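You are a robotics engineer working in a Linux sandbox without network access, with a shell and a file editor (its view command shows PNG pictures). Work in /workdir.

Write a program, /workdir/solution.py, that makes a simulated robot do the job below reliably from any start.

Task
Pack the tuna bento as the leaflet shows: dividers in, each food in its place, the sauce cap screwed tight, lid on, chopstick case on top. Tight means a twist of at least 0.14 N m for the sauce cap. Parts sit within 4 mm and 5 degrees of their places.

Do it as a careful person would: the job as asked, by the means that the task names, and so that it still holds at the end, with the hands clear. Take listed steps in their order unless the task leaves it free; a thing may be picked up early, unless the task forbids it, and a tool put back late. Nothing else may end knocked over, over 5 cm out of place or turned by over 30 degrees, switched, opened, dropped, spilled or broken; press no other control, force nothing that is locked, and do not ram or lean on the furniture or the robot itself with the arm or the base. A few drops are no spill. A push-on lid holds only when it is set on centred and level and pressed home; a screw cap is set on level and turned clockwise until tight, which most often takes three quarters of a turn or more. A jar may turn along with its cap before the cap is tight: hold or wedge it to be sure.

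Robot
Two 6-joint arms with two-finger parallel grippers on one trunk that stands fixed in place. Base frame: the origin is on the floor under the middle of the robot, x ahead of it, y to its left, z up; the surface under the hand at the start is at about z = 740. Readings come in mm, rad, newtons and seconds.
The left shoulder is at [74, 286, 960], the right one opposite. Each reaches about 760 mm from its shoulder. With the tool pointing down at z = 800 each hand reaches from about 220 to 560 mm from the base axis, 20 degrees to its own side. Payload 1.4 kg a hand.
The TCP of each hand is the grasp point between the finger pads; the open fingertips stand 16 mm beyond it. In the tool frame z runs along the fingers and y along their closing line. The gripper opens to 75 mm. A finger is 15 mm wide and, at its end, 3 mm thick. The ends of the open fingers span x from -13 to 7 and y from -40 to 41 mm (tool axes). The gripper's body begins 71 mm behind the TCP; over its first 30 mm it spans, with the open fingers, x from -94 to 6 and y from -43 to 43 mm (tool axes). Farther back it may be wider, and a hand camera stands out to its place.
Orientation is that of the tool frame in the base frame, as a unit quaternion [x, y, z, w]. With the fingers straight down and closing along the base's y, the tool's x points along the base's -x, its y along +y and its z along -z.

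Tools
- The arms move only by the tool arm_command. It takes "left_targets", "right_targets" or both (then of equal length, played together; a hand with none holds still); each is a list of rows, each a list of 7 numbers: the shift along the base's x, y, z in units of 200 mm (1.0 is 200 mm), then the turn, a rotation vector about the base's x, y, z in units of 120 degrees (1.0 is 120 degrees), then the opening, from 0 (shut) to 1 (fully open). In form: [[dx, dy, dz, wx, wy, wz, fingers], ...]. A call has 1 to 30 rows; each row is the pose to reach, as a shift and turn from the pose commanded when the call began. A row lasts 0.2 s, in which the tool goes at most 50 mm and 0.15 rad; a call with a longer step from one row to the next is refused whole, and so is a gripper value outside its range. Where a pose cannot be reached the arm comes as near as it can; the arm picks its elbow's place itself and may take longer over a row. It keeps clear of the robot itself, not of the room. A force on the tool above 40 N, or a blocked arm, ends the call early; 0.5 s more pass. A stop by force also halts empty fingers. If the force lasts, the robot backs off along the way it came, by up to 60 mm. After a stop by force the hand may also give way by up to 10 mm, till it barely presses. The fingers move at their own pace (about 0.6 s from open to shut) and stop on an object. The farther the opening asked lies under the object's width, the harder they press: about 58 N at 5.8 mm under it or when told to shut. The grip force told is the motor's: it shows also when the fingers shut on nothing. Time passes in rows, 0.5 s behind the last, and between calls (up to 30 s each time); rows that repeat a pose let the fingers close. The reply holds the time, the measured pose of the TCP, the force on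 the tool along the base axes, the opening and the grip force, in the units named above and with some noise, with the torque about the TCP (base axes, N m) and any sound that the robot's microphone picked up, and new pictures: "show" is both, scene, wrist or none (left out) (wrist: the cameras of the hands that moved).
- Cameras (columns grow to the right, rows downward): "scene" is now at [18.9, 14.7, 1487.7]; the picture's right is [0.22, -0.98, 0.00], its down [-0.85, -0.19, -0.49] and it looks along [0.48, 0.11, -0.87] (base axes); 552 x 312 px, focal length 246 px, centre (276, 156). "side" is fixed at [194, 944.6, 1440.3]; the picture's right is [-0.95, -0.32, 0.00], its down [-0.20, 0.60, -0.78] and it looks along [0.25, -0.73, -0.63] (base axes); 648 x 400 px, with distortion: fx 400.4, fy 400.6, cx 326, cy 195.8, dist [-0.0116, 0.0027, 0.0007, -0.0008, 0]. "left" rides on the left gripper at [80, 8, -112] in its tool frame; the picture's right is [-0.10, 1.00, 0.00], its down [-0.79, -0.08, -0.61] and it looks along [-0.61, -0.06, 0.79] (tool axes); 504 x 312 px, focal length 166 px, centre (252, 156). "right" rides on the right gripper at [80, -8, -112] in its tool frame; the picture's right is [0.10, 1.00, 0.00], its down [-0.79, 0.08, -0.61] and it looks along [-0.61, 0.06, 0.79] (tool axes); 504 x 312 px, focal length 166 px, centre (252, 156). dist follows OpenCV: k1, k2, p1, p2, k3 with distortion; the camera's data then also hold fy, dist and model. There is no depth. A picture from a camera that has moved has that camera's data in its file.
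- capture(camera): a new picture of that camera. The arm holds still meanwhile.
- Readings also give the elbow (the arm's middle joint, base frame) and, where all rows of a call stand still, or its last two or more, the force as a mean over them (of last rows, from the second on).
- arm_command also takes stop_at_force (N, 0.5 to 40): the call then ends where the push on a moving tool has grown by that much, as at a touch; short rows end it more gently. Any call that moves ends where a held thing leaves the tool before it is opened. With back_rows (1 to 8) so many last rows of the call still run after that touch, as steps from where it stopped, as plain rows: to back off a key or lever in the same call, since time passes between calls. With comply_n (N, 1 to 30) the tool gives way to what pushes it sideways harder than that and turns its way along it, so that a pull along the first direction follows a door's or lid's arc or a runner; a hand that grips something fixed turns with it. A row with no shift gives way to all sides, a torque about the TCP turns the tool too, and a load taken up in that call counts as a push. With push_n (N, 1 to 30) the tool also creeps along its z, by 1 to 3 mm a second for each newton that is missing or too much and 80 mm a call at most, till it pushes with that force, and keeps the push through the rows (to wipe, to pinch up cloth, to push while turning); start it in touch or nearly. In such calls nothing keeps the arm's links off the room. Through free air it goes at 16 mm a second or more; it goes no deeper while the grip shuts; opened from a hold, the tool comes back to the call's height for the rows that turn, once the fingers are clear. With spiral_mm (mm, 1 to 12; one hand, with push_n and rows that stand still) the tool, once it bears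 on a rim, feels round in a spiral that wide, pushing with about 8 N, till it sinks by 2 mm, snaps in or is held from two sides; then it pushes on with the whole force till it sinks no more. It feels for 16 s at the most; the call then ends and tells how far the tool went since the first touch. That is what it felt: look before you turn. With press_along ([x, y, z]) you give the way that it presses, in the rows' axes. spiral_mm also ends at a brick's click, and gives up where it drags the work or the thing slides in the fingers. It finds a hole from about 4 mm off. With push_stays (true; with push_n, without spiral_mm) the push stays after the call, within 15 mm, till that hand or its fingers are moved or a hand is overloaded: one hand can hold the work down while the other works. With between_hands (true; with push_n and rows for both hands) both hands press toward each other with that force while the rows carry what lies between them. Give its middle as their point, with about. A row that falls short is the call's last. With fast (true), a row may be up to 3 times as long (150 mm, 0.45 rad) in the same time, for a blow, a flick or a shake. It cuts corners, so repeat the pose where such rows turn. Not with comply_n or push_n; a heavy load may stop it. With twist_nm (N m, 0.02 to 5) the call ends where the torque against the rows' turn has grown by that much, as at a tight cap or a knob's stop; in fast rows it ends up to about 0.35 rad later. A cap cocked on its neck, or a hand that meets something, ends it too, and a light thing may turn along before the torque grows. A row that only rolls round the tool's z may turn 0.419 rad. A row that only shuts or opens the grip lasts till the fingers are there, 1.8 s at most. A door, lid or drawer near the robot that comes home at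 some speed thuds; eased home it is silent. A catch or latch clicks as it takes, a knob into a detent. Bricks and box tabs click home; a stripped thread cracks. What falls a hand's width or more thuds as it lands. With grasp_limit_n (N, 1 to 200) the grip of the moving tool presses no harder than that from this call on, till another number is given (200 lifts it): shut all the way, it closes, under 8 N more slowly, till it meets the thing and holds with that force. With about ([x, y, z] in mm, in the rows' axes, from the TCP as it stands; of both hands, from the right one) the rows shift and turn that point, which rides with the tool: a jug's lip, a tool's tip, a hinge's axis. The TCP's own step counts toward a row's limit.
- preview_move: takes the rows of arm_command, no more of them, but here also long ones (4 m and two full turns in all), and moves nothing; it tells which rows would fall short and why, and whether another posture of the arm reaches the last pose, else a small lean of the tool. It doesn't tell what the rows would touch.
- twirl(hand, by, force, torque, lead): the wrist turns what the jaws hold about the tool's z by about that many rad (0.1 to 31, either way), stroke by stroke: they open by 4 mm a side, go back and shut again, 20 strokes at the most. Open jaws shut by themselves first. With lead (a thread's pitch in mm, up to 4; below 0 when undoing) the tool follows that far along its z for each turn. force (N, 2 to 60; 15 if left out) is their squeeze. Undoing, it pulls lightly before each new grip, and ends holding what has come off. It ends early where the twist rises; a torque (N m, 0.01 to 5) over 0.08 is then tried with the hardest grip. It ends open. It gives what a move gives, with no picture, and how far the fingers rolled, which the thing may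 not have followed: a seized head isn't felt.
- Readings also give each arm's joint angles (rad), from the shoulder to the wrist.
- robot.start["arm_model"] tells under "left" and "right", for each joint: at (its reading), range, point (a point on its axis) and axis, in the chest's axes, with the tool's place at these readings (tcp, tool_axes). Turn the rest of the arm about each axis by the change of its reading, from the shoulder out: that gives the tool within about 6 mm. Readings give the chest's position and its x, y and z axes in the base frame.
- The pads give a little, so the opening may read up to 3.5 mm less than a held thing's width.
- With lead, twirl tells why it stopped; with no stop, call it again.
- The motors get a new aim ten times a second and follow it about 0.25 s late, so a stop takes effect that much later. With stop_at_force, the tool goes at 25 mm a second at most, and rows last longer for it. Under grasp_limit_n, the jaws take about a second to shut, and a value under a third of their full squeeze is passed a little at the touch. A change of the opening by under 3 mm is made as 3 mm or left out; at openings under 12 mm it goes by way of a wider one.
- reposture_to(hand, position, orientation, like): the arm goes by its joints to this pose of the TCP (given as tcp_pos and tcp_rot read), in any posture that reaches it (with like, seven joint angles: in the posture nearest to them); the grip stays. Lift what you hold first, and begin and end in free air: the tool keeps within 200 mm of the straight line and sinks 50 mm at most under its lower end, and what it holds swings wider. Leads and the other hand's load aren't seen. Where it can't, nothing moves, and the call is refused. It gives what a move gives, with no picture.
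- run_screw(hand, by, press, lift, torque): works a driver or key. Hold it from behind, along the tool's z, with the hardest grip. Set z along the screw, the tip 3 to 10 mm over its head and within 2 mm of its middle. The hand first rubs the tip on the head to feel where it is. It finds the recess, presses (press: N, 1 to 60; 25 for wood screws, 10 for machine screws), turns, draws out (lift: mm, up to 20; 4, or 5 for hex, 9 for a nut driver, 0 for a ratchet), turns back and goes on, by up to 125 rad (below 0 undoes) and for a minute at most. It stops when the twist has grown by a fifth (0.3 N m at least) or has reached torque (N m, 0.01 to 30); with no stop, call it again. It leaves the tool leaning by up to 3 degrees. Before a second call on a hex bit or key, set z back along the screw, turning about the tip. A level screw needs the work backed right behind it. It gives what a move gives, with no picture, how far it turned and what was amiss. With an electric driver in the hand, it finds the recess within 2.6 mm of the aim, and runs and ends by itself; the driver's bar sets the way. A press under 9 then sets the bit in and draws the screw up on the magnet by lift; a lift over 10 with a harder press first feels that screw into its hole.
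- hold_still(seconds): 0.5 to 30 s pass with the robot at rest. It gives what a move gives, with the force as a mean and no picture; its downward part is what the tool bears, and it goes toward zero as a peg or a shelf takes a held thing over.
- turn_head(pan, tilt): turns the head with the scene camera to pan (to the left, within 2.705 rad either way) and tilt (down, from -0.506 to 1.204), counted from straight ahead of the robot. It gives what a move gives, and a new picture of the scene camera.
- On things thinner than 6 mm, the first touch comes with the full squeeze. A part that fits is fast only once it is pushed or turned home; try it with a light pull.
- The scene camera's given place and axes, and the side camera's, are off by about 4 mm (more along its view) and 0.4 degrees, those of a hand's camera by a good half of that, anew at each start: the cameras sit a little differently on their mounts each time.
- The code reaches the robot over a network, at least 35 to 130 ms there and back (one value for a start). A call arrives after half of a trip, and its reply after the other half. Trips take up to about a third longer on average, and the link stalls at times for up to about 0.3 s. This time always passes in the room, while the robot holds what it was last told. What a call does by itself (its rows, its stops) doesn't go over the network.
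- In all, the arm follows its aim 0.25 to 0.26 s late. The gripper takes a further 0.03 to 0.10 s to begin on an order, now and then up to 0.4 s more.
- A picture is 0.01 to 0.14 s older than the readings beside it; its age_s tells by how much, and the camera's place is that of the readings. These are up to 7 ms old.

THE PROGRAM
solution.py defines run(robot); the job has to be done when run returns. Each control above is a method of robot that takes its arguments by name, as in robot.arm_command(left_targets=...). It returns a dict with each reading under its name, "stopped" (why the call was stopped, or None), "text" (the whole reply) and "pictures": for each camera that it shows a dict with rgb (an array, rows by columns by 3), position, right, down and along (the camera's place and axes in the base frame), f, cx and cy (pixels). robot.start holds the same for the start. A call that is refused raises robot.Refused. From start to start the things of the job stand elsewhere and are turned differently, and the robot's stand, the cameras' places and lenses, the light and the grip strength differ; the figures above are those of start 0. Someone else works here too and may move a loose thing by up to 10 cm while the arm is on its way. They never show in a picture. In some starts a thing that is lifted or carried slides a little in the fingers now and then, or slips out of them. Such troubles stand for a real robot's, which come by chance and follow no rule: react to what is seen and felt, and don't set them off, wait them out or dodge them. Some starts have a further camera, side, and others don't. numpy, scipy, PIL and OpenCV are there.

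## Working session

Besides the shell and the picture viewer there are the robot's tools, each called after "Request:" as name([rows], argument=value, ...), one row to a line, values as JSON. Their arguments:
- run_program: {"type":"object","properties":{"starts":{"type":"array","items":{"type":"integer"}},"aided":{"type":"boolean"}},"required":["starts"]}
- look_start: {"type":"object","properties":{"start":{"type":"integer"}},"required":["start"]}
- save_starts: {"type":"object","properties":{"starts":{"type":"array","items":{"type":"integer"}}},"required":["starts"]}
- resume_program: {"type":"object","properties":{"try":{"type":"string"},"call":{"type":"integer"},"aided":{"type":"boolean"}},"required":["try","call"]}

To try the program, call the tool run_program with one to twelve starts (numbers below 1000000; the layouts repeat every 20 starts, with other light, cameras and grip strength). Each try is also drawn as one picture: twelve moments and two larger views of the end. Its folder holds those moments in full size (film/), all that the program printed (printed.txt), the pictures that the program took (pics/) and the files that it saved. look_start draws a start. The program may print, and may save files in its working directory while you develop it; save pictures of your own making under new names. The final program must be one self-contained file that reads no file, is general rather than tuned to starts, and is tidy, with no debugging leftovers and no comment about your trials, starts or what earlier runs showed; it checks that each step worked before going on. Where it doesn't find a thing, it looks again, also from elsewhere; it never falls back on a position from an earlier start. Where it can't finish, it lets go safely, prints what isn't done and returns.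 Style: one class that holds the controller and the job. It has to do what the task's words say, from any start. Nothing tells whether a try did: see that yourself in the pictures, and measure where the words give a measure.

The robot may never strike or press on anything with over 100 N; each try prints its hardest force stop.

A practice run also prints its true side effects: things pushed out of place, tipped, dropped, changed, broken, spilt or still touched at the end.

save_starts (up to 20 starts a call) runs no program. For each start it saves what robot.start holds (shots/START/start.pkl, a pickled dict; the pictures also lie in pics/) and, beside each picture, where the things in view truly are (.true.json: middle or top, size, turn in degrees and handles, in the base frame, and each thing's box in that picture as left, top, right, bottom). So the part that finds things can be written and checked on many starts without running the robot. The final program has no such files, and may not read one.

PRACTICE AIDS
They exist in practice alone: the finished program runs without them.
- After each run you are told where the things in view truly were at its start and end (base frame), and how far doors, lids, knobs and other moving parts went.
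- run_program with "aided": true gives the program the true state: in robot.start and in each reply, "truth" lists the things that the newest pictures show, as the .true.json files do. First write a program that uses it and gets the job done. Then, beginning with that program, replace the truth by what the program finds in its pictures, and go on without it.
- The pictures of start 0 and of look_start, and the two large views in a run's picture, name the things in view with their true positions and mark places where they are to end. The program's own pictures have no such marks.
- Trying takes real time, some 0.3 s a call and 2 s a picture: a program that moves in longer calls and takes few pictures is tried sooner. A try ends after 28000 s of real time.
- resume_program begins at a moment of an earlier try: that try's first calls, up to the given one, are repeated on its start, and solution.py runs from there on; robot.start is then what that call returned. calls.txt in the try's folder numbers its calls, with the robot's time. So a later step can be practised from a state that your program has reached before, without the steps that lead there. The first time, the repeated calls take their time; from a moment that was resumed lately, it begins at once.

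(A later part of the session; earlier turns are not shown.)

```bash
cd /workdir; cat src/30_plan.py; sed -n 1,175p src/35_hands.py
```

```text
    # ------------------------------------------------------------ keeping clear

    def solids(self, without=(), floor=True, room=True):
        solids = self.fixtures + self.floors * floor if room else []
        for thing in self.known(without):
            if thing.holder not in SIDE:
                pose, shape = self.where(thing), thing.shape
                corner = 0 if shape.period else shape.half[0]
                solids += [(pose @ shift(*middle), half, corner) for middle, half in [*shape.boxes, *shape.panes]]
        return solids

    def clearance(self, tools, balls, without=(), floor=True):
        return (distances(carry(tools, balls[:, :3]), self.solids(without, floor)) - balls[:, 3]).min(-1)

    def held(self, hand):
        return next((thing for thing in self.things if thing.holder == hand), None)

    def bulk(self, hand, opening):
        """Balls for the hand with what it holds."""
        thing, balls = self.held(hand), hand_points(opening, 8)
        if thing is None:
            balls = np.r_[balls, hand_points(opening / 3, 12)[:-len(BODY_POINTS)]]
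        else:
            load = carry(thing.pose, corner_points(thing.shape))
            balls = np.r_[balls, np.c_[load, np.full(len(load), 12 * (thing is self.box))]]
        return balls

    def rough_joints(self, hand, tools):
        errors = self.arms[hand].errors
        return inverse(hand, tools) - errors[:6] - errors[6:12] * [0, 10, 5, 1, 0, 0]

    def awkwardness(self, hand, tools):
        """How near these poses are to the ends of the arm's reach; infinite beyond them."""
        q = self.rough_joints(hand, tools)
        margin = joint_margin(q)
        return np.where(margin > 0.07, (0.3 - margin).clip(0) * 4 + (0.85 - q[..., 2]).clip(0) * 2, np.inf)

    def route(self, hand, goal, balls, margin):
        """Joint angles to pass on the way to these, so that the hand keeps clear; None if there are none."""
        arm = self.arms[hand]
        ends = np.array([arm.goal, goal])
        tools = true_tool(hand, ends, 0, arm.errors)
        room = np.minimum(self.clearance(tools, balls), margin)
        inward = unit([60, 300 * SIDE[hand]] - tools[:, :2, 3])
        ways = [ends]
        for rise, pull in sorted(zip(*grid([0, 20, 45, 75, 110, 160, 220], [0, 40, 100, 170])), key=sum):
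            raised = shift(*(pull * inward).T, tools[:, 2, 3].max() + rise - tools[:, 2, 3]) @ tools
            above = np.clip(self.joints_for(hand, raised), JOINT_LOW + 0.05, JOINT_HIGH - 0.05)
            ways.append(np.r_[ends[:1], above, ends[1:]])
        for way in ways:
            path = np.vstack([np.linspace(a, b, int((abs(b - a) * JOINT_LEVER).sum() / 15) + 2)
                              for a, b in zip(way, way[1:])])
            gone = np.r_[0, np.cumsum(norm(np.diff(path, axis=0) * JOINT_LEVER, axis=1))]
            needed = np.minimum(np.minimum(room[0] + 0.15 * gone, room[1] + 0.15 * (gone[-1] - gone)), margin) - 2
            if (self.clearance(true_tool(hand, path, 0, arm.errors), balls) > needed).all():
                return way[1:]
        return None

    def travel(self, hand, goal, opening=None):
        """Takes the arm to these joint angles through free air."""
        arm = self.arms[hand]
        for _ in range(3):
            if arm.command is None:
                self.regain_command(hand)
            width = arm.width if self.held(hand) else max(arm.width, opening or 0)
            way = self.route(hand, goal, self.bulk(hand, width), arm.margin)
            if way is None:
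                return False
            pace, opening = (0.6, None) if self.held(hand) else (1.0, opening)
            if self.follow(hand, self.sweep(hand, way, pace), opening):
                return True
        return False

    def slide(self, hand, tool, speed=60, rest=2, **options):
        """Moves the tool straight to this pose, at about so many mm a second."""
        arm = self.arms[hand]
        if arm.command is None:
            self.regain_command(hand)
        path = self.joints_for(hand, straight(true_tool(hand, arm.goal, arm.slack, arm.errors), tool, speed / 5))
        if joint_margin(path[-1]) < -0.01:
            return None
        return self.follow(hand, np.clip(path, JOINT_LOW, JOINT_HIGH), rest=rest, **options)

    def park(self, hand):
        if abs(self.arms[hand].q - PARKED[hand]).max() > 0.1:
            self.travel(hand, PARKED[hand], 75)

    def use(self, hand):
        """Gets the other arm out of this one's way."""
        for other in SIDE:
            if other != hand:
                self.park(other)

    # ------------------------------------------------------------ choosing views

    def outlooks(self, hand, points, heights, count=9000):
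        """Random poses in reach near these points, and which points each one's camera sees beside the fingers."""
        draw = lambda low, high: self.rng.uniform(low, high, count)
        x, y, _ = points[self.rng.integers(len(points), size=count)].T
        reach = heights[1] - BOARD_Z
        tools = (shift(x + draw(-reach - 60, reach / 2), y + draw(-reach - 60, reach + 60), draw(*heights))
                 @ turn(2, draw(-np.pi, np.pi)) @ turn(0, draw(-0.4, 0.4)) @ turn(1, draw(-0.7, 0.5)) @ FLIP)
        tools = tools[self.awkwardness(hand, tools) < 1]
        seen = carry(inv(tools @ CAMERA_MOUNT[hand]), points)
        u, v = np.moveaxis(seen[..., :2] / seen[..., 2:].clip(1), -1, 0)
        return tools, (abs(u) < 1.3) & (abs(v) < 0.8) & ((v < -0.22) | (abs(u) > 0.8 + v) | (abs(u) < 0.1) & (v < 0.1))

    def calibrate(self, hand, count=7):
        """Learns the arm's errors from views of the box's rim in postures that differ much."""
        self.use(hand)
        arm, visited = self.arms[hand], [self.arms[hand].q]
        for _ in range(2 * count):
            rim = carry(self.box.pose, corner_points(self.box.shape, 60))
            tools, shows = self.outlooks(hand, rim[rim[:, 2] > self.box.pose[2, 3]], (850, 1000), 14000)
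            best = np.argsort(-shows.mean(1), kind='stable')[:150]
            best = best[self.clearance(tools[best], self.bulk(hand, 75)) > arm.margin]
            share = shows[best].mean(1)
            q = self.joints_for(hand, tools[best[share >= min(0.75, 0.9 * share.max(initial=0))]])
            novelty = norm((q[:, None] - np.array(visited)) * [2, 1.5, 1.5, 2, 2, 0.6], axis=2).min(1)
            goal = q[np.argmax(novelty - 0.2 * abs(q - arm.q).max(1))]
            if self.travel(hand, goal, 75):
                view = self.picture(hand)
                if self.observe(view, self.box):
                    visited.append(goal)
                    arm.margin = max(15, 45 - 8 * (len(visited) - 1))
                    if len(visited) > 4 and self.shown(view, self.dividers[0]) > 0.7:
                        self.observe(view, self.dividers[0])
            if len(visited) > count:
                return
        raise RuntimeError(f'the {hand} hand does not see the box where it is expected')


    def set_room(self, rack):
        """The board, the table, the leaflet and the wall, by the pose of the long divider's place in the rack."""
        rack = shift(*rack[:2, 3], BOARD_Z + 17) @ turn(2, yaw_of(rack))
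        self.board = rack @ shift(57, 4.5, -22)
        self.floors = [(self.board, BOARD_HALF, 0), (shift(0, 0, TABLE_Z - 50), np.array([2e3, 2e3, 50]), 0)]
        self.fixtures = [(rack @ shift(x, y, -12), np.array([8.0, 7, 5]), 0)
                         for x, span in ((0, 70), (-38, 49), (-76, 49)) for y in (-span, span)]
        self.leaflet = (rack @ shift(278, 0, -27) @ turn(1, 28 * DEG) @ shift(10, 0, 165), np.array([10.0, 235, 140]), 0)
        self.fixtures += [self.leaflet, (rack @ shift(0, -800, 0), np.array([900.0, 100, 900]), 0),
                          (shift(0, 0, 700), np.array([165.0, 480, 195]), 0)]
        self.fixtures += [(shift(x, y, 900), np.array([radius, radius, height]), radius)
                          for x, y, radius, height in ((60, 300, 75.0, 140), (60, -300, 75.0, 140), (0, 0, 60.0, 700))]

    # ------------------------------------------------------------ choosing grips and spots

    def crowding(self, tools, widths, thing):
        """How hard it is for the open hand to get to these poses round the thing, and the best openings for it."""
        slack, balls = np.array([[10], [7], [4]]), hand_points(0)
        openings = np.minimum(widths + 2 * slack + np.zeros(len(tools)), 75)
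        ways = backed(tools, np.array([0, 8, 20, 36])[:, None, None])
        gaps = (distances(carry(ways, opened(balls, openings)), self.solids([thing])) - balls[:, 3]).min((0, -1))
        costs = np.where(gaps > 0.5, 0.3 * (5 - gaps).clip(0) + 0.08 * (10 - slack), np.inf)
        return costs.min(0), openings[costs.argmin(0), np.arange(len(tools))]

    def rough_draws(self, hand, thing, anchors, figures):
        """Seeks grips that come at the thing askew, for where it lies at the end of the arm's reach."""
        low = np.array([-0.7, -0.42, -0.55, -1, 0] if thing.shape.small else [-0.7, 0, -0.26, 0, 0])
        high = np.array([1.25, 0.42, 0.55, 1, 1] if thing.shape.small else [0.9, 0, 0.26, 0, 0])
        rows, draws = self.rng.integers(len(anchors), size=4000), self.rng.uniform(low, high, (4000, 5))
        pose, balls, solids = self.where(thing), hand_points(0, 30), self.solids([thing])
        for step in (0.12, 0.06, 0.03, 0.015, 0.01):
            poses, _, costs = grip_poses(anchors[rows], figures[rows], draws)
            tools = pose @ poses
            q = self.rough_joints(hand, tools)
            short = norm((forward(hand, inverse(hand, tools)) - tools)[:, :3, 3], axis=1) + 25 * (0.2 - joint_margin(q)).clip(0)
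            points = carry(tools, opened(balls, figures[rows, 0] + 14))
            costs = costs + 0.5 * short + 0.5 * (4 - (distances(points, solids) - balls[:, 3]).min(1)).clip(0)
            best = np.argsort(costs)[:100]
            rows, draws = np.tile(rows[best], 15), np.tile(draws[best], (15, 1))
            draws[100:] = (draws[100:] + step * (high - low) * self.rng.standard_normal((1400, 5))).clip(low, high)
        return rows[:300], draws[:300]

    def grips(self, hand, thing, rough):
        """The grips that this hand can take on the thing, about in the order of their cost."""
        if thing.holder in SIDE:
            if thing.holder == hand:
                yield SimpleNamespace(held=inv(thing.pose), width=self.arms[hand].width, least=0, cost=0)
            return
        pose = self.where(thing)
        anchors, figures = handles(thing.kind, pose)
        rows, pitch = grid(np.arange(len(anchors)), PITCHES)
        draws = np.c_[pitch, np.zeros((len(rows), 4))]
        if rough:
            rows, draws = map(np.concatenate, zip((rows, draws), self.rough_draws(hand, thing, anchors, figures)))
        poses, held, least = grip_poses(anchors[rows], figures[rows], draws)
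        least += self.awkwardness(hand, pose @ poses)
        least[np.isinf(self.awkwardness(hand, backed(pose @ poses, HOVER)))] = np.inf
        order = np.argsort(least)[:np.isfinite(least).sum()]
        for first in range(0, len(order), 50):
            some = order[first:first + 50]
            costs, openings = self.crowding(pose @ poses[some], figures[rows[some], 0] + 14 * abs(draws[some, 1]), thing)
            for k, cost, opening in zip(some, costs, openings):
                if np.isfinite(cost):
                    yield SimpleNamespace(pose=poses[k], held=held[k], width=figures[rows[k], 0], opening=opening,
                                          least=least[k], cost=least[k] + cost)

    def plan(self, hand, thing, goals, rough=False, bound=np.inf):
        """The cheapest way to take the thing and set it down at one of the poses that goals(grip) offers."""
        best, worst = None, 50 if thing.holder == hand and not thing.shape.small else np.inf
        for grip in islice(self.grips(hand, thing, rough), 600):
            if grip.least >= bound:
                break
            poses, costs = goals(grip)
            tools = poses @ grip.held
            costs = costs + grip.cost + self.awkwardness(hand, tools)
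            some = np.argsort(costs)[:min(8, (costs < bound).sum())]
            if len(some):
                costs = (costs[some] + self.crowding(tools[some], grip.width, thing)[0].clip(0, worst)
                         + 0.3 * self.awkwardness(hand, shift(z=HOVER) @ tools[some]))
                if costs.min() < bound:
                    bound = costs.min()
                    best = SimpleNamespace(hand=hand, grip=grip, goal=poses[some[costs.argmin()]], cost=bound)
        return best

    def seats(self, thing):
        """The goals that put the thing in its place in the box."""
        poses = self.where(self.box) @ thing.place @ turn(2, np.arange(0, 2 * np.pi, thing.shape.period or np.pi / 12))
        return lambda grip: (poses, 0)

    def stands(self, thing, up):
        """The goals that stand a small thing on the board for the left hand, with this axis of it upward."""
        spots = carry(self.board, np.c_[tuple(grid(np.arange(-138, 139, 12), np.arange(-410, 411, 12), [5]))])
        room = distances(spots + [0, 0, 6], self.solids([thing], floor=False))
        costs = (norm(spots[:, :2] - [60, 300], axis=1) - 400).clip(0) / 60 + (48 - room).clip(0) / 8
        costs = np.where(room > 32, costs, np.inf)
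        if thing.holder != 'left':
            costs += (norm(spots[:, :2] - [60, -300], axis=1) - 440).clip(0) / 80
        chosen = []
        while len(chosen) < 14 and np.isfinite(costs.min()):
            chosen.append(np.r_[spots[costs.argmin()], costs.min()])
            costs[norm(spots - chosen[-1][:3], axis=1) < 35] = np.inf
        x, y, z, costs = np.reshape(chosen, (-1, 4)).T[..., None]
        heading, pitch = grid(np.arange(18) * np.pi / 9, PITCHES)
        tools, corners = turn(2, heading) @ turn(1, pitch) @ FLIP, corner_points(thing.shape)

        def goals(grip):
            turns = tools @ inv(grip.held)
            turns[:, :3, 3] = 0
            lean = np.arccos((turns[:, 2, :3] @ up).clip(-1, 1))
            turns, lean = turns[lean < 0.42], lean[lean < 0.42]
            poses = shift(x, y, z - carry(turns, corners)[..., 2].min(1)) @ turns
            return poses.reshape(-1, 4, 4), (costs + 6 * lean).ravel()

        return goals

    def flat_poses(self, thing, ys):
        """Poses in which a large thing lies level with the board, about the left arm."""
        x, y, yaw = grid(np.arange(-175, 171, 15), ys, np.arange(12) * np.pi / 12)
        return self.board @ shift(x, y, 5 + thing.shape.half[2]) @ turn(2, yaw)

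    def footprint(self, thing, poses):
        x, y, z = thing.shape.half
        return carry(poses, np.c_[tuple(grid(np.linspace(-x, x, 13), np.linspace(-y, y, int(y / 10) + 2), [7 - z]))])

    def sidings(self, thing, taken):
        """The goals that lay the lid or the case out of the way, clear of a box at the pose taken."""
        poses = self.flat_poses(thing, np.arange(-150, 640, 15))
        poses = poses[norm(poses[:, :2, 3] - [60, 300], axis=1) < 610]
        points = self.footprint(thing, poses)
        room = distances(points, self.solids([thing, self.box], floor=False)).min(1)
        boxes = distances(points, [(pose, self.box.shape.half, 0) for pose in (taken, self.where(self.box))]).min(1)
        local = carry(inv(self.board), points)
        on_table = (local[..., 0].min(1) > -215) & (local[..., 1].max(1) < 750)
        beyond = self.beyond_board(points)
        costs = (35 - np.minimum(room, boxes)).clip(0) / 15 + 1.5 * ((beyond.max(1) > 0) & (beyond.min(1) < 8))
        poses[beyond.min(1) > 8, 2, 3] += TABLE_Z - BOARD_Z
        keep = on_table & (room > 12) & (boxes > 18)
        poses, costs = poses[keep], costs[keep]
        return lambda grip: (np.r_[poses, poses @ turn(2, np.pi)], np.r_[costs, costs])

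    def box_costs(self, poses):
        """How hard it would be for the left hand to fill a box at these poses."""
        u, v, heading = np.array([(u, v, heading) for v in (-43, 43) for u, heading in (
            (-99, 0), (-63, np.pi), (63, 0), (99, np.pi))]).T
        tools = poses[:, None, None] @ shift(u, v) @ turn(2, heading) @ turn(1, np.array([[0], [0.2], [-0.2]])) @ FLIP
        costs = self.awkwardness('left', tools) + [[0], [0.5], [0.5]]
        across = poses[:, None, None] @ shift([-40, 40], 0, 13) @ turn(2, np.array([[1], [-1]]) * np.pi / 2) @ FLIP
        costs = np.c_[costs.min(1), self.awkwardness('left', across).min(1)].clip(0, 8)
        return 2 * costs.mean(1) + costs.max(1)

    # ------------------------------------------------------------ taking and setting down

    def confirm(self, view, thing):
        """Observes the thing, allowing for a small shift if it isn't where it was."""
        if self.observe(view, thing):
            return True
        before, size = self.cov.copy(), thing.shape.half.max()
        if thing.holder in SIDE:
            self.cov[np.ix_(thing.rows, thing.rows)] += 25 * self.arms[thing.holder].sliding
        else:
            self.loosen(thing, 5, 2, 2 / size, 4 / size)
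        if self.observe(view, thing):
            return True
        self.cov = before
        return False

    def camouflaged(self, thing):
        """A red divider doesn't show against the box's red lining."""
        return thing.kind.endswith('divider') and any(map(self.in_box, carry(self.where(thing), corner_points(thing.shape, 60))))

    def look(self, hand, needed=(), others=()):
        """Takes a picture in which the needed things have to be seen; the others are observed if they show."""
        view = self.picture(hand)
        for thing in others:
```

```bash
cd /workdir; sed -n 176,310p src/35_hands.py
```

```text
            if self.camouflaged(thing):
                continue
            if thing.holder == hand or self.shown(view, thing) > 0.4:
                self.confirm(view, thing)
        for thing in needed:
            if not self.confirm(view, thing):
                thing.doubtful = True
                raise RuntimeError(f'the {thing.kind} is not where it was')
        return view

    def look_round(self, view, point, without):
        """Checks on the small things near this point."""
        for thing in self.known(without):
            if thing.shape.small and thing.holder not in SIDE and norm(self.where(thing)[:2, 3] - point[:2]) < 85:
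                if self.shown(view, thing) > 0.85 and not self.confirm(view, thing) and thing.holder is None:
                    thing.doubtful = True

    def aim(self, hand, target, watch, tolerance=FINE, looks=3):
        """Brings the tool to target(), looking anew at the watched things after each move."""
        self.look(hand, others=watch)
        for _ in range(looks):
            if abs(self.miss(hand, target()) / tolerance).max() < 1.2:
                break
            self.settle(hand, target(), tolerance)
            self.look(hand, others=watch)

    def reach(self, hand, tool, opening=None):
        self.use(hand)
        if not self.travel(hand, self.joints_for(hand, tool), opening):
            raise RuntimeError(f'the {hand} hand finds no free way')

    def approach(self, hand, tool, speed=50):
        if not self.slide(hand, tool, speed):
            raise RuntimeError(f'the {hand} hand was stopped on its way')

    def withdraw(self, hand, distance=HOVER):
        if not self.slide(hand, backed(self.tool(hand), distance)):
            self.slide(hand, backed(self.tool(hand), distance / 2) @ shift(z=-distance / 2))

    def fingers(self, hand, opening, **options):
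        arm = self.arms[hand]
        if arm.command is None:
            self.regain_command(hand)
        self.play(hand, [arm.command] * 3, opening, **options)
        return arm.width

    def grasp(self, hand, thing, grip):
        """Closes on the thing; its pose is from now on kept in the tool's frame."""
        arm, askew = self.arms[hand], abs(untwist(inv(grip.pose) @ grip.held)[3:])
        width = self.fingers(hand, 0, grasp_limit_n=SQUEEZE.get(thing.kind, SOFT_SQUEEZE))
        if not max(grip.width - 5, 0.8) < width < grip.width + 3.5 + 25 * askew.sum():
            self.fingers(hand, grip.opening)
            thing.doubtful = True
            raise RuntimeError(f'the fingers did not close on the {thing.kind} as they should')
        slip = untwist(inv(self.tool(hand)) @ self.where(thing) @ grip.pose) * [1, 0, 1, 0, 1, 0]
        pose = twist(slip) @ inv(grip.held)
        lever = np.eye(6)
        lever[:3, 3:] = np.cross(pose[:3, 3], np.eye(3))
        lever = np.kron(np.eye(2), pose[:3, :3].T) @ lever
        size = max(thing.shape.half.max(), 25)
        wobble = np.array([0.5 / size + 0.005, 1.2 / size, 0.3 / size]) + 0.7 * askew
        cov, arm.sliding = (lever @ np.diag(np.square(spreads)) @ lever.T
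                            for spreads in ([1.2, 0.4, 1.2, *wobble], [0.7, 0.1, 0.7, 0.002, 0.9 / size, 0.002]))
        for each in (cov, arm.sliding) * (not thing.shape.period):
            each[5], each[:, 5] = 0, 0
        self.assume(thing, self.tool(hand) @ pose, cov, hand)
        arm.hold = max(grip.width - 7, 0.7)

    def pick(self, thing, way):
        hand, grip = way.hand, way.grip
        if thing.holder == hand:
            return
        at = lambda up: backed(self.where(thing) @ grip.pose, up)
        watch = [self.box] * (thing.holder == 'box') + [thing]
        self.reach(hand, at(HOVER), grip.opening)
        fresh, self.examined = self.examined is thing, None
        view = self.look(hand, watch[:-1] if fresh else watch, watch[-1:] * fresh)
        self.look_round(view, self.where(thing)[:3, 3], [thing])
        if np.isinf(self.crowding(at(0)[None], grip.width, thing)[0] + self.awkwardness(hand, at(0))):
            raise RuntimeError(f'the {thing.kind} has to be taken another way')
        top = carry(self.where(thing), corner_points(thing.shape))[:, 2].max()
        near = min(top + 7 - (at(0) @ [0, 0, 16, 1])[2], HOVER - 10)
        self.approach(hand, at(near))
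        self.aim(hand, lambda: at(near), watch, FINE * max(1, (grip.opening - grip.width) / 9))
        self.approach(hand, at(0), 40)
        self.aim(hand, lambda: at(0), watch, FINE * 1.3, 2)
        self.grasp(hand, thing, grip)
        self.withdraw(hand, HOVER + 25 * (thing is self.box))
        self.arms[hand].lifted = self.tool(hand)
        self.look_at_load(hand)

    def look_at_load(self, hand, needed=()):
        """Things may slide in the fingers on the way: sees anew how the held one lies."""
        thing = self.held(hand)
        self.cov[np.ix_(thing.rows, thing.rows)] += self.arms[hand].sliding
        return self.look(hand, needed, [thing])

    def over(self, hand, goal, holder, up):
        """The tool's pose that holds its load this far over a goal, given in the holder's frame."""
        return self.frame(holder) @ shift(z=up) @ goal @ inv(self.held(hand).pose)

    def release(self, hand, goal, holder, sideways):
        """Lets go of the load, which is taken to come to rest level at about the goal, and draws back."""
        thing, arm = self.held(hand), self.arms[hand]
        cost, opening = self.crowding(self.tool(hand)[None] @ shift(z=-2), arm.width, thing)
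        pose, goal = self.where(thing), self.frame(holder) @ goal
        rest = resting_frame(thing.shape, goal)
        level = turn(2, yaw_of(pose @ rest)) @ inv(rest)
        floor = carry(goal, corner_points(thing.shape))[:, 2].min()
        pose = shift(*pose[:2, 3], floor - carry(level, corner_points(thing.shape))[:, 2].min()) @ level
        size = thing.shape.half.max()
        self.assume(thing, pose, self.spread(thing, pose, sideways, 1.2, 0.6 / size, sideways / size), holder)
        self.fingers(hand, opening[0] if np.isfinite(cost[0]) else arm.width + 7)
        self.withdraw(hand)

    def set_down(self, hand, goal):
        """Sets the load down on the board or the table."""
        thing = self.held(hand)
        self.reach(hand, self.over(hand, goal, None, HOVER + 25 * (thing is self.box)))
        self.take_bearings(self.look_at_load(hand))
        if thing is self.box:
            goal = shift(*0.7 * (goal - self.where(thing))[:2, 3]) @ goal
        self.approach(hand, self.over(hand, goal, None, 8))
        if thing is not self.box:
            self.settle(hand, self.over(hand, goal, None, 8), FINE * [3, 3, 1.3, 3, 3, 3])
        self.approach(hand, self.over(hand, goal, None, -3 * (thing is self.box)), 25)
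        self.release(hand, goal, None, 4)
        if not thing.shape.small:
            pose = self.where(thing)
            self.assume(thing, *self.resting(thing, pose, thing.shape.half[2])[0])
        thing.doubtful = not self.confirm(self.picture(hand), thing)
```

```bash
cd /workdir; cat src/40_job.py; cat harness.py exp/j1.py exp/j2.py
```

```text
    # ------------------------------------------------------------ putting things in their places

    def sits(self, thing):
        if thing.holder != 'box' or thing.doubtful:
            return False
        off = inv(thing.place) @ thing.pose
        turned = abs(wrap(yaw_of(off), thing.shape.period)) if thing.shape.period else 0
        return norm(off[:3, 3]) < 2.8 and max(tilt_of(off), turned) < 3.5 * DEG

    def leeway(self, thing, goal, reach, heights):
        """The goal, shifted along the box by up to this much to where the thing has most room on its way down."""
        steps = np.linspace(-reach, reach, 17)
        poses = self.where(self.box) @ shift(steps, 0, np.array(heights)[:, None]) @ goal
        room = distances(carry(poses, corner_points(thing.shape)), self.solids([thing], floor=False)).min((0, 2))
        return shift(steps[np.argmax(np.minimum(room, 5) - 0.1 * abs(steps))]) @ goal

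    def come_over(self, thing, goal, up):
        """Brings the load to this height over its goal in the box, and aims it there."""
        self.reach('left', self.over('left', goal, 'box', max(up + 10, 62)))
        view = self.look_at_load('left', [self.box])
        self.look_round(view, (self.where(self.box) @ goal)[:3, 3], [thing])
        self.approach('left', self.over('left', goal, 'box', up))
        self.aim('left', lambda: self.over('left', goal, 'box', up), [self.box, thing])

    def lay_in(self, thing, goal):
        """Sets a food, a cup or the pot on the floor of the box."""
        entry = self.leeway(thing, goal, 8, [8, 25, 42])
        self.come_over(thing, entry, 38)
        goal = self.leeway(thing, goal, 1.0, [8])
        self.approach('left', self.over('left', self.leeway(thing, goal, 8, [8, 25]), 'box', 3.5), 35)
        self.aim('left', lambda: self.over('left', goal, 'box', 3.5), [self.box, thing])
        self.approach('left', self.over('left', goal, 'box', -0.5), 15)
        self.release('left', goal, 'box', 1.5)
        self.look('left', [self.box, thing])

    def offsets(self, thing, goal):
        """How far each corner of the load is from where it would be at the goal, along the goal's axes."""
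        self.look_at_load('left', [self.box])
        corners = corner_points(thing.shape)
        return carry(inv(self.where(self.box) @ goal) @ self.where(thing), corners) - corners

    def work_in(self, thing, goal, heights, slop):
        """Lowers a close fit through these heights over its goal, and feels for the way in if it catches on an edge."""
        for up in heights:
            self.approach('left', self.over('left', goal, 'box', up), 25)
            if self.offsets(thing, goal)[:, 2].max() > max(up, 0) + slop:
                self.play('left', [self.arms['left'].command] * 3, push_n=10, spiral_mm=4, press_along=[0, 0, -1])
                self.loosen(self.box, 1.5, 0, 0, 0.015)
                if self.offsets(thing, goal)[:, 2].max() > slop:
                    raise RuntimeError(f'the {thing.kind} does not go in')
                return

    def slot_in(self, divider, goal):
        if self.camouflaged(divider):
            self.reach('left', self.arms['left'].lifted)
            self.look_at_load('left')
        self.come_over(divider, goal, 52)
        self.approach('left', self.over('left', goal, 'box', 38), 25)
        self.aim('left', lambda: self.over('left', goal, 'box', 38), [self.box], FINE * [0.8, 0.6, 1, 1, 0.6, 0.4])
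        self.work_in(divider, goal, (24, 8, -6), 5)
        self.approach('left', self.over('left', goal, 'box', 0), 25)
        if abs(self.offsets(divider, goal)[:, 1]).max() > 4.5:
            raise RuntimeError(f'the {divider.kind} stands beside its slot')
        self.release('left', goal, 'box', 1)
        self.assume(divider, self.where(self.box) @ goal, np.diag(FINE**2) / 4, 'box')

    def press_on(self, lid, goal):
        self.come_over(lid, goal, 11)
        self.aim('left', lambda: self.over('left', goal, 'box', 11), [self.box, lid], FINE * [0.5, 0.5, 1, 0.5, 0.4, 0.3])
        self.work_in(lid, goal, [-10], 3.5)
        self.approach('left', self.over('left', goal, 'box', -48), 30)
        self.approach('left', self.over('left', goal, 'box', 0), 50)
        self.release('left', goal, 'box', 1)
        self.look('left', [self.box, lid])

    def lay_on(self, case, goal):
        self.come_over(case, goal, 17)
        self.work_in(case, goal, [-2], 4)
        self.release('left', goal, 'box', 1)
        self.look('left', [self.box, case])

    # ------------------------------------------------------------ the sauce cap

    def stroke(self, goal):
        """The cap's poses, clockwise, through the longest turn that the wrist can make at this goal."""
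        goals = shift(*goal[:3, 3]) @ turn(2, np.arange(0, 2 * np.pi, 0.1))
        tools = self.over('left', goals, 'box', 0)
        easy = self.awkwardness('left', tools) < 1.2
        return goals[easy][np.argsort(-inverse('left', tools[easy])[:, 5])]

    def screw_on(self, cap, goal):
        """Turns the cap down on its thread, pressing so that the pot doesn't turn along too soon."""
        arm, turned = self.arms['left'], 0
        self.come_over(cap, self.stroke(goal)[0], 20)
        arc = self.stroke(shift(z=19.3) @ self.pot.pose)
        self.aim('left', lambda: self.over('left', arc[0], 'box', 5), [self.box, cap])
        while True:
            self.approach('left', self.over('left', arc[0], 'box', -30), 40)
            self.follow('left', self.joints_for('left', self.over('left', arc, 'box', -30)))
            self.approach('left', self.over('left', arc[-1], 'box', -3))
            turned += 0.1 * len(arc)
            if turned > 8.5:
                break
            self.look_at_load('left', [self.box])
            arc = self.stroke(shift(*(inv(self.where(self.box)) @ self.where(cap))[:2, 3], arc[0, 2, 3]))
            hold, arm.hold = arm.hold, 0
            self.fingers('left', 49)
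            self.follow('left', self.joints_for('left', self.over('left', arc[::-1], 'box', 14)))
            self.approach('left', self.over('left', arc[0], 'box', -2))
            self.settle('left', self.over('left', arc[0], 'box', -2), FINE * [1, 1, 1.5, 1, 1, 5])
            arm.hold = hold
            self.fingers('left', 0)
        self.release('left', shift(z=-4) @ arc[-1], 'box', 2)

    def reshape_pot(self, kind):
        """The pot counts as one thing with its cap while that is on it."""
        pot = self.pot
        rise = shift(z=SHAPES[kind].half[2] - pot.shape.half[2])
        pot.kind, pot.shape, pot.pose, pot.place = kind, SHAPES[kind], pot.pose @ rise, pot.place @ rise

    def close_pot(self):
        """One step towards having the cap on the pot's thread; True once it is."""
        cap, pot = self.cap, self.pot
        if self.advance(pot, self.lay_in):
            cap.place = shift(z=19.3) @ pot.pose
            if self.fetch(cap) is not None:
                self.screw_on(cap, cap.place)
                self.look('left', [self.box, cap])
                pose, cap.pose, cap.holder = self.where(cap), None, None
                self.reshape_pot('closed pot')
                pose = shift(*pose[:2, 3], self.where(pot)[2, 3])
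                self.assume(pot, pose, self.spread(pot, pose, 1, 1, 0.02, 0), 'box')
        return pot.kind == 'closed pot'

    def tighten(self):
        """Lifts the pot by its cap; the right hand holds it while the left one twists.  True once the cap is tight."""
        pot, showing = self.pot, forward('left', SHOWING)
        if self.fetch(pot) is None:
            return False
        self.reach('left', showing)
        self.look_at_load('left')
        axis = shift(z=-7) @ twist(np.r_[0, 0, 0, untwist(inv(pot.pose))[3:]])
        body = self.where(pot) @ axis
        grip = lambda back: self.where(pot) @ axis @ turn(2, -0.9) @ turn(1, -np.pi / 2) @ shift(2.5, 0, -8 - back)
        turned = lambda angle: body @ turn(2, angle) @ inv(axis) @ inv(pot.pose)
        self.approach('left', turned(-0.8))
        self.travel('right', self.joints_for('right', grip(130)), 62)
        try:
            for back in (60, 30, 0):
                self.approach('right', grip(back))
                self.aim('right', lambda: grip(back), [pot], FINE * (1.3 + back / 30), 2)
            return self.twist_tight(turned)
        finally:
            self.fingers('right', 62)
            self.slide('right', self.tool('right') @ shift(z=-130), 90)

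    def twist_tight(self, turned):
        stops = 0
        for _ in range(14):
            if not 30 < self.fingers('right', 0, grasp_limit_n=30) < 37.5:
                raise RuntimeError('the right hand does not find the pot under the cap')
            start = untwist(inv(turned(0)) @ self.tool('left'))[5]
            path = self.joints_for('left', turned(np.arange(start + 0.02, 0.1, 0.02)[:28]))
            stopped = not self.follow('left', path, twist_nm=TIGHT)
            now = untwist(inv(turned(0)) @ self.tool('left'))[5]
            stops = stops + 1 if stopped and (not stops or now - start < 0.2) else int(stopped)
            if stops == 2:
                return True
            if now > -0.3:
                self.fingers('right', 50)
                self.approach('left', turned(-0.8))
        return False

    # ------------------------------------------------------------ getting things within reach

    def stage(self, thing):
        """Stands a small thing where the left hand can take it: upright if that can be done, else as it lies."""
        lying = resting_frame(thing.shape, self.where(thing))[:3, 2]
        for up, rough in ((np.array([0, 0, 1.0]), False), (lying, True)):
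            goals = self.stands(thing, up)
            ways = [way for way in (self.plan(hand, thing, goals, rough, 14 if rough else 7) for hand in SIDE) if way]
            if ways:
                way = min(ways, key=lambda way: way.cost)
                self.pick(thing, way)
                way = self.plan(way.hand, thing, self.stands(thing, up)) or way
                return self.set_down(way.hand, way.goal)
        thing.doubtful = thing.holder not in SIDE
        raise RuntimeError(f'no hand can take the {thing.kind}')

    def shove_aside(self, thing, goals):
        """Carries a large thing to one of the goals."""
        way = self.plan('left', thing, goals, True)
        if way is None:
            thing.doubtful = thing.holder not in SIDE
            raise RuntimeError(f'the {thing.kind} cannot be moved')
        self.pick(thing, way)
        self.set_down('left', (self.plan('left', thing, goals) or way).goal)

    def place_box(self):
        """One step towards having the box where the left hand reaches all of it; True once it is there."""
        self.clear_doubts([self.box, self.lid, self.case])
        poses = self.flat_poses(self.box, np.arange(-150, 360, 15))
        poses = np.r_[[self.where(self.box)], poses[norm(poses[:, :2, 3] - [60, 300], axis=1) < 470]]
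        points = self.footprint(self.box, poses)
        movable = [self.lid, self.case]
        room = distances(points, self.solids([self.box] + movable, floor=False)).min(1)
        in_way = np.array([distances(points, [(self.where(thing), thing.shape.half, 0)]).min(1) < 14 for thing in movable])
        costs = self.box_costs(poses) + (self.beyond_board(points).max(1) + 5).clip(0) / 12
        costs[0] -= 1.2 if self.box.holder is None else -np.inf
        costs[1:] += (np.where(room > 22, (35 - room).clip(0) / 15, np.inf) + [1.0, 0.6] @ in_way)[1:]
        best = costs.argmin()
        if best and in_way[:, best].any():
            thing = self.held('left') or movable[in_way[:, best].argmax()]
            self.shove_aside(thing, self.sidings(thing, poses[best]))
        elif best:
            good = (costs < costs[best] + 0.5) & ~in_way.any(0) & (np.arange(len(poses)) > 0)
            goals = np.r_[poses[good], poses[good] @ turn(2, np.pi)], 3 * np.tile(costs[good] - costs[best], 2)
            self.shove_aside(self.box, lambda grip: goals)
        return not best

    def face_fan(self):
        """Turns the box's frame so that its front is the wall with the gold fan."""
        x, z = grid(np.r_[-12:13:4, -60:-39:4, 40:61:4], np.arange(-2, 11, 3))
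        towards = np.sign((inv(self.box.pose) @ [60, 300, 0, 1])[1])
        points = carry(self.box.pose, np.c_[x, np.full(len(x), 88.5 * towards), z])
        tools, shows = self.outlooks('left', points, (810, 930), 30000)
        eyes = (tools @ CAMERA_MOUNT['left'])[:, :3, 3]
        rays = eyes - points.mean(0)
        worth = shows.all(1) * towards * (rays @ self.box.pose[:3, 1]) / norm(rays, axis=1)**2
        for k in np.argsort(-worth)[:min(60, (worth > 0).sum())]:
            clear = self.clearance(tools[k], self.bulk('left', 75)) > 20
            if clear and not hidden(eyes[k], points, self.blocks(without=[self.box])).any():
                self.reach('left', tools[k], 75)
                view = self.look('left', [self.box])
                pixels = project(view, carry(inv(self.camera(view)), points))
                if look_up(view, pixels)[1].mean() > 0.9:
                    gold = cv2.remap(view.colour, *pixels.T[:, None].astype(np.float32), cv2.INTER_LINEAR)[0, :, 1]
                    fan = np.median(gold[abs(x) < 20]) - np.median(gold[abs(x) > 20]) > 25
                    self.front = turn(2, np.pi * (fan == (towards > 0)))
                    return True
        return False

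    # ------------------------------------------------------------ the job

    def clear_doubts(self, needed):
        for thing in needed:
            self.locate(thing)
        for thing in self.known():
            if thing.doubtful:
                with suppress(RuntimeError):
                    self.locate(thing, far=False)

    def fetch(self, thing):
        """Takes the thing with the left hand, fit for its place; or else brings it nearer and returns None."""
        for other in self.known([thing]):
            if other.holder in SIDE:
                self.stage(other)
        self.clear_doubts([self.box, thing])
        way = self.plan('left', thing, self.seats(thing), not thing.shape.small, 5 if thing.shape.small else np.inf)
        if way is not None:
            self.pick(thing, way)
            return inv(self.where(self.box)) @ (self.plan('left', thing, self.seats(thing)) or way).goal
        if not thing.shape.small:
            thing.doubtful = thing.holder not in SIDE
            raise RuntimeError(f'the {thing.kind} cannot be taken to its place')
        return self.stage(thing)

    def advance(self, thing, fit):
        """One step that takes the thing nearer to its place; True once it is there."""
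        self.clear_doubts([self.box, thing])
        if not self.sits(thing):
            goal = self.fetch(thing)
            if goal is not None:
                fit(thing, goal)
        return self.sits(thing)

    def attempt(self, name, step, *arguments):
        """Repeats a step until it reports success, backing off after each setback."""
        for _ in range(10):
            try:
                if step(*arguments):
                    return
            except RuntimeError as setback:
                print(f'{name}: {setback}')
                self.back_off()
        raise RuntimeError(f'{name} did not succeed')

    def back_off(self):
        for hand in SIDE:
            if self.tool(hand)[2, 3] < BOARD_Z + 85:
                with suppress(RuntimeError):
                    self.withdraw(hand)

    def pack(self, kind, fit):
        """Puts all things of a kind in their places, the nearest first."""
        for x, y, yaw in PLACES[kind]:
            free = [thing for thing in self.things if thing.kind == kind and thing.place is None]
            thing = max(free, key=lambda thing: -1e3 if thing.pose is None else self.where(thing)[1, 3] - self.where(thing)[0, 3])
            thing.place = self.front @ shift(x, y, FLOOR_Z + thing.shape.half[2]) @ turn(2, yaw * DEG)
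            self.attempt(f'placing a {kind}', self.advance, thing, fit)

# ======== dev harness
import sys, pickle, time, traceback
np.set_printoptions(precision=1, suppress=True, linewidth=170)
NAME={'bento box':'box','seared tuna slice':'tuna','omelette slice':'omelette','cucumber roll':'roll','bento lid':'lid'}
U=np.array([1,1,1,1/DEG,1/DEG,1/DEG])
def tpose(t): return shift(*t['centre'])@turn(2,t['yaw']*DEG)
class Tap:
    def __init__(s,robot): s._r=robot; s.start=robot.start; s.Refused=robot.Refused; s.n=0; s.t=robot.start.get('t',0); s.last=dict(robot.start); s.f=open('calls.pkl','wb'); s.packer=None
    def __getattr__(s,name):
        def call(**kw):
            s.n+=1
            try: r=getattr(s._r,name)(**kw)
            except s.Refused as e: print(f'[{s.n}] REFUSED',name,str(e)[:200]); raise
            s.last.update({k:v for k,v in r.items() if k!='pictures'}); s.t=r.get('t',s.t); s.pics=r.get('pictures')
            odd={k:v for k,v in r.items() if 'out of reach' in k or 'sound' in k or 'hear' in k or (k=='stopped' and v)}
            if 'push_n' in kw: odd=r['text'].split('chest')[-1][-400:]
            if odd: print(f'[{s.n}] t={s.t}',name,str(odd)[:400])
            pickle.dump((s.n,name,kw,{k:v for k,v in r.items() if k not in('pictures','truth')}),s.f); s.f.flush()
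            return r
        return call
class Dev(BentoPacker):
    def __init__(s,robot):
        s.obs=open('obs.pkl','wb'); s.quiet=False; s.t0=time.time(); super().__init__(Tap(robot))
    def say(s,*a): print(f'[{s.robot.n}] t={s.robot.t:.0f}',*a)
    def truth(s,kind): return [t for t in s.robot.last.get('truth',[]) if NAME.get(t['name'],t['name'])==kind]
    def of(s,kind): return [t for t in s.things if t.kind==kind]
    def from_truth(s):
        for kind in set(KINDS):
            for th,t in zip(s.of(kind),sorted(s.truth(kind),key=lambda t:-t['centre'][0])):
                P=tpose(t); flat=t['tilt']==0; s.assume(th,P,s.spread(th,P,4,.6 if flat else 3,.005 if flat else .03 if t['tilt']<5 else .3,.03))
        s.set_room(shift(*s.of('long divider')[0].pose[:3,3]))
    def view_of(s,camera,picture):
        v=super().view_of(camera,picture); v.n=s.robot.n; v.camera=camera; v.width=s.arms[camera].width if camera in s.arms else 0; v.gains=np.median(s.gains.get(camera,[np.ones(3)])[-9:],0); return v
    def observe(s,view,thing,*a,**k):
        rows=np.r_[:78,thing.rows]; M0,J=s.expect(view,thing); cov=J@s.cov[np.ix_(rows,rows)]@J.T; blocks=s.blocks(s.camera(view),[thing])
        ok=super().observe(view,thing,*a,**k); M1,_=s.expect(view,thing)
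        pickle.dump(dict(n=view.n,hand=view.hand,width=view.width,gains=view.gains,kind=thing.kind,held=thing.holder,stats=s.stats[:2],M0=M0,M1=M1,cov=cov,ok=ok,blocks=blocks,cam=s.camera(view)),s.obs); s.obs.flush()
        if not(s.quiet and ok): s.say(' see',thing.kind,thing.holder or '',untwist(inv(M0)@M1)*U if ok else 'FAILED %.2f %.2f'%s.stats[:2])
        return ok
    def layout(s):
        T=pickle.load(open('/workdir/tmp/truths.pkl','rb')); box=lambda L:np.array([t['centre'] for t in L if t['name']=='bento box'][0])
        return min(range(20),key=lambda n:norm(box(T[n])-box(s.robot.start['truth'])))
    def force(s,hand='left'): return np.array(s.robot.last.get(hand+'_mean force',s.robot.last[hand+'_ft_force']))
    def save(s,name):
        pickle.dump({k:v for k,v in vars(s).items() if k not in('robot','obs','t0')},open(name+'.state','wb')); s.say('state saved',name); open(name+'.stamp','w').write(repr((s.robot.t,list(s.robot.last['left_tcp_pos']))))
    def load(s,path):
        d=pickle.load(open(path,'rb')); vars(s).update(d)
        for t in s.things: t.shape=SHAPES[t.kind]; vars(t).setdefault("heading",np.zeros(3))
    def pick(s,th,way):
        if th.holder!=way.hand:
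            g=way.grip; T=s.where(th)@g.pose; a=untwist(inv(g.pose)@g.held)[3:]/DEG
            s.say('PICK',th.kind,way.hand,s.where(th)[:3,3],'tilt %.0f tool tilt %.0f askew %.0f open %.0f/%.0f cost %.1f/%.1f'%(tilt_of(s.where(th))/DEG,tilt_of(T@FLIP)/DEG,norm(a),g.opening,g.width,g.cost,way.cost),'->',way.goal[:3,3],'yaw %.0f tilt %.0f'%(yaw_of(way.goal)/DEG,tilt_of(way.goal)/DEG))
        return super().pick(th,way)
    def true_off(s,th):
        T=s.truth(th.kind); B=s.truth('box')
        if not T or not B or th.place is None: return ''
        B=tpose(B[0]); B=B@turn(2,np.pi*(B[:3,0]@s.where(s.box)[:3,0]<0)); t=min(T,key=lambda t:norm(t['centre']-(B@th.place)[:3,3])); d=inv(th.place)@inv(B)@tpose(t)
        return 'true %s yaw %.0f tilt %.0f'%(d[:3,3].round(0),wrap(yaw_of(d),np.pi)/DEG*bool(th.shape.period),t['tilt'])
    def sits(s,th):
        ok=super().sits(th)
        if th.holder=='box' and not th.doubtful and getattr(s,'_sat',0)!=s.robot.n:
            s._sat=s.robot.n; d=inv(th.place)@th.pose; s.say('SITS' if ok else 'OFF',th.kind,d[:3,3],'yaw %.1f tilt %.1f'%(wrap(yaw_of(d),np.pi)/DEG*bool(th.shape.period),tilt_of(d)/DEG),s.true_off(th))
        return ok
    def grasp(s,h,th,g):
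        m=s.miss(h,s.where(th)@g.pose)*U
        try: super().grasp(h,th,g)
        finally: s.say(' grasp miss',m,'width',s.arms[h].width,'force',s.robot.last.get(h+'_grip_force'))
    def offsets(s,th,goal):
        h=super().offsets(th,goal); s.say(' height %.1f'%h[:,2].max(),untwist(inv(s.where(s.box)@goal)@s.where(th))*U,s.force()); return h
    def back_off(s):
        s.setbacks=getattr(s,'setbacks',0)+1; s.say('setback',s.setbacks)
        if s.setbacks>LIMIT: raise KeyError('too many setbacks')
        super().back_off()
    def table_views(s,count):
        s.sweeps=getattr(s,'sweeps',0)+1; s.say('table views')
        if s.sweeps>LIMIT+1: raise KeyError('too many sweeps')
        return super().table_views(count)
    def look_for(s,th,p,r,c):
        s.say(' look for',th.kind,p,r); return super().look_for(th,p,r,c)
    def noted(s,thing,each,found):
        if not s.quiet: s.say(' noted',thing.kind,each.pose[:3,3],'tilt %.0f share %.2f outline %.2f merit %.0f'%(tilt_of(each.pose)/DEG,each.share,each.outline,each.merit))
    def error(s,th):
        T=[t for t in s.robot.last.get('truth',[]) if NAME.get(t['name'],t['name'])==th.kind] or [t for t in s.robot.start.get('truth',[]) if NAME.get(t['name'],t['name'])==th.kind]
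        if th.pose is None: return th.kind+' MISSING'
        if not T: return ''
        P=s.where(th); t=min(T,key=lambda t:norm(t['centre']-P[:3,3])); d=P[:3,3]-t['centre']; tl=tilt_of(P)/DEG; dy=abs(wrap(yaw_of(P)-t['yaw']*DEG,np.pi))/DEG*bool(th.shape.period)
        return f"{th.kind} off {norm(d[:2]):.0f} dz {d[2]:.0f} tilt {tl:.0f}/{t['tilt']:.0f} yaw {dy:.0f}" if norm(d[:2])>20 or abs(tl-t['tilt'])>8 or(dy>8 and tl<45) else ''
MOCK=False; LIMIT=2
def phases(s):
    def pack(*kinds): return lambda:[s.pack(k,s.slot_in if 'divider' in k else s.lay_in) for k in kinds]
    def top(th,place,fit): th.place=place; s.attempt(th.kind,s.advance,th,fit)
    return dict(survey=s.survey,box=lambda:s.attempt('box',s.place_box),dividers=pack('long divider','short divider'),fan=lambda:s.attempt('fan',s.face_fan),
        tuna=pack('tuna'),omelette=pack('omelette'),rice=pack('rice ball'),cups=pack('ginger cup','bean cup'),rolls=pack('roll'),pot=pack('pot'),
        cap=lambda:s.attempt('cap',s.close_pot),tight=lambda:(s.attempt('tight',s.tighten),s.attempt('back',s.advance,s.pot,s.lay_in)),
        lid=lambda:top(s.lid,LID_PLACE,s.press_on),case=lambda:top(s.case,CASE_PLACE,s.lay_on))
def go(s,*names):
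    for name in names or phases(s):
        s.say('=====',name); s.setbacks=s.sweeps=0; phases(s)[name](); s.save(name); s.done=name
def resume(s):
    import glob
    for f in sorted(glob.glob('/workdir/runs/*/*.stamp'))[::-1]:
        if open(f).read()==repr((s.robot.start['t'],list(s.robot.start['left_tcp_pos']))):
            s.load(f[:-5]+'state'); s.quiet=True; s.say('loaded',f); N=list(phases(s)); name=f.split('/')[-1][:-6]
            return N[N.index(name)+1:] if name in N else N
    return list(phases(s))
def run(robot):
    import contextlib
    s=Dev(robot); s.done=''; err=''
    with open('log.txt','w',buffering=1) as f, contextlib.redirect_stdout(sys.stdout if MOCK else f):
        try: experiment(s)
        except Exception: print(traceback.format_exc()); err=traceback.format_exc().splitlines()[-1]
    s.say('done',s.done,err,'real',round(time.time()-s.t0),'cpu',round(time.process_time()))
def experiment(s):
    s.quiet=True; go(s,*resume(s))
def experiment(s):
    s.quiet=True; todo=resume(s); n=s.layout() if 'survey' in todo else -1
    if n in (12,1): todo=['survey','box','fan','pot','cap','tight','lid','case']
    if n in (0,5): todo=['survey','box','fan','rolls','cups','omelette','rice','tuna']
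    go(s,*todo)
```

```bash
cd /workdir; cat tmp/ed.py tmp/ob.py tmp/w1.py tmp/v1.py tmp/o1.py tmp/v2.py; ls runs | tail -12; du -sh runs; df -h /workdir | tail -1
```

```text
import os; os.chdir('/workdir')
def sub(path, old, new):
    s=open(path).read(); assert old in s, (path, old[:60]); open(path,'w').write(s.replace(old,new,1))
def between(path, a, b, new):
    s=open(path).read(); i=s.index(a); j=s.index(b,i) if b else len(s); open(path,'w').write(s[:i]+new+s[j:])
from off import *
import json
def stream(path):
    f=open(path,'rb')
    while True:
        try: yield pickle.load(f)
        except Exception: return
def rundir(r): return sorted(glob.glob(f'runs/{r}*'))[0]
def pic(run,n,cam):
    j=json.load(open(f'{run}/pics/{n:03d}_{cam}.json')); j=j.get('camera',j); j['rgb']=cv2.imread(f'{run}/pics/{n:03d}_{cam}.png')[...,::-1].copy(); return j
import functools
@functools.cache
def files(run,cam):
    F=sorted([f for f in glob.glob(f'{run}/pics/*_{cam}.png') if '/000_' not in f],key=lambda f:int(f.split('/')[-1].split('_')[0]))
    N=[n for n,name,kw,r in stream(run+'/calls.pkl') if kw.get('camera')==cam or (name=='turn_head' and cam=='scene')]
    return dict(zip(N[::-1],F[::-1]) if len(F)>len(N) else zip(N,F))
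def oview(run,o):
    rgb=cv2.imread(files(run,o['hand'])[o['n']])[...,::-1].copy()
    v=make_view(dict(rgb=rgb,position=[0,0,0],right=[1,0,0],down=[0,1,0],along=[0,0,1],f=166.2,cx=252,cy=156)); develop(v,rgb,np.ones(3) if o['gains'] is None else o['gains']); v.hand=o['hand']; v.rgb=rgb; mask_hand(v,o['width']); return v
def show(run,o,k=2,crop=None,Ms=('M0','M1')):
    v=oview(run,o); im=up(v.rgb,k); sh=SHAPES[o['kind']]
    for M,c in zip(Ms,((0,0,255),(0,255,255))): draw(im,v,sh,o[M] if isinstance(M,str) else M,k,c)
    if crop:
        u,w=np.clip(project(v,o['M1'][:3,3]),crop,[504-crop,312-crop]).astype(int); im=im[(w-crop)*k:(w+crop)*k,(u-crop)*k:(u+crop)*k].copy()
    cv2.putText(im,f"{run[-6:]} {o['n']} {'ok' if o['ok'] else 'FAIL'}",(3,14),0,.5,(255,255,0),1); return im
"""w1.py RUN kind [maxdist] [maxn]: redo recorded observations offline"""
from ob import *
rng=np.random.default_rng(0)
kind=sys.argv[2]; far=float(sys.argv[3]) if len(sys.argv)>3 else 1e4; top=int(sys.argv[4]) if len(sys.argv)>4 else 10**9
for run in sorted(glob.glob(f'runs/{sys.argv[1]}*')):
    out=[]; seen=set()
    for o in stream(run+'/obs.pkl'):
        if kind not in o['kind'] or norm(o['M0'][:3,3])>far or o['n']>top or o['n'] in seen: continue
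        seen.add(o['n']); v=oview(run,o); sh=SHAPES[o['kind']]; cov=o['cov']
        blur=np.sqrt(np.trace(cov[:3,:3])+np.trace(cov[3:,3:])*sh.half.max()**2)
        st,_,share=search(v,sh,o['M0'],cov,o['blocks'],rng,int(np.clip(2*np.log(blur),0,7)))
        if blur>8: cov=cov*(8/blur)**2+np.diag(np.square([1.5]*3+[.015]*3))
        M,info,found=fit_edges(v,sh,st,4*cov,o['blocks'],(3,2,2) if sh.small or blur<4 else(8,5,3,2,2))
        out.append('%d%s:%.0f/%.0f %.2f %.2f%s'%(o['n'],'h'*(o['held'] in SIDE)+'b'*(o['held']=='box'),norm(o['M0'][:3,3]),blur,share,found,'' if o['ok'] else '!'))
    print(run[-7:],' | '.join(out))
"""v1.py RUN:N[:kind] ... -> observation overlays (raw | overlay)"""
from ob import *
ims=[]; raw='-r' in sys.argv; crop=next((int(a[2:]) for a in sys.argv if a[:2]=='-c'),None); k=next((int(a[2:]) for a in sys.argv if a[:2]=='-k'),1)
for a in sys.argv[1:]:
    if a[0]=='-': continue
    r,n,*kind=a.split(':'); run=rundir(r.replace('_','_start')) if not os.path.exists('runs/'+r.replace('_','_start')) else 'runs/'+r.replace('_','_start')
    O=[o for o in stream(run+'/obs.pkl') if o['n']==int(n) and(not kind or kind[0] in o['kind'])]
    if not O: print('none',a); O=[o for o in stream(run+'/obs.pkl') if o['n']<=int(n)]
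    ims.append(show(run,O[-1],k,crop,() if raw else('M0','M1')))
w=max(1,1600//ims[0].shape[1])
while len(ims)%w and len(ims)>w: ims.append(ims[0]*0)
cv2.imwrite('tmp/a.png',np.vstack([np.hstack(ims[j:j+w]) for j in range(0,len(ims),w)])[...,::-1])
"""o1.py RUN_START kind FROM TO -> list observations"""
from ob import *
np.set_printoptions(precision=1)
U=np.array([1,1,1,57.3,57.3,57.3])
for o in stream('runs/'+sys.argv[1].replace('_','_start')+'/obs.pkl'):
    if sys.argv[2] in o['kind'] and int(sys.argv[3])<=o['n']<=int(sys.argv[4]): print(o['n'],o['kind'][:5],o['held'] or '-','%.2f %.2f'%o['stats'],'' if o['ok'] else 'FAIL',str(untwist(inv(o['M0'])@o['M1'])*U).replace('  ',' '),'sd',str(np.sqrt(np.diag(o['cov']))*U).replace('  ',' '))
"""v2.py RUN FROM TO [cam] -> all pictures of that call range"""
from ob import *
run=rundir(sys.argv[1].replace('_','_start')) if not os.path.exists('runs/'+sys.argv[1].replace('_','_start')) else 'runs/'+sys.argv[1].replace('_','_start'); ims=[]
for cam in sys.argv[4:] or ['left']:
    for n,f in sorted(files(run,cam).items()):
        if int(sys.argv[2])<=n<=int(sys.argv[3]): im=cv2.imread(f)[...,::-1].copy(); cv2.putText(im,str(n),(3,14),0,.5,(255,255,0),1); ims.append(im)
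mgrid(ims[:12],min(3,len(ims)))
026_start0
026_start1
026_start12
026_start2
026_start4
026_start7
027_start0
027_start1
027_start12
027_start4
027_start5
027_start7
2.0G	runs
/dev/vda        252G  3.8G   78G   5% /
```

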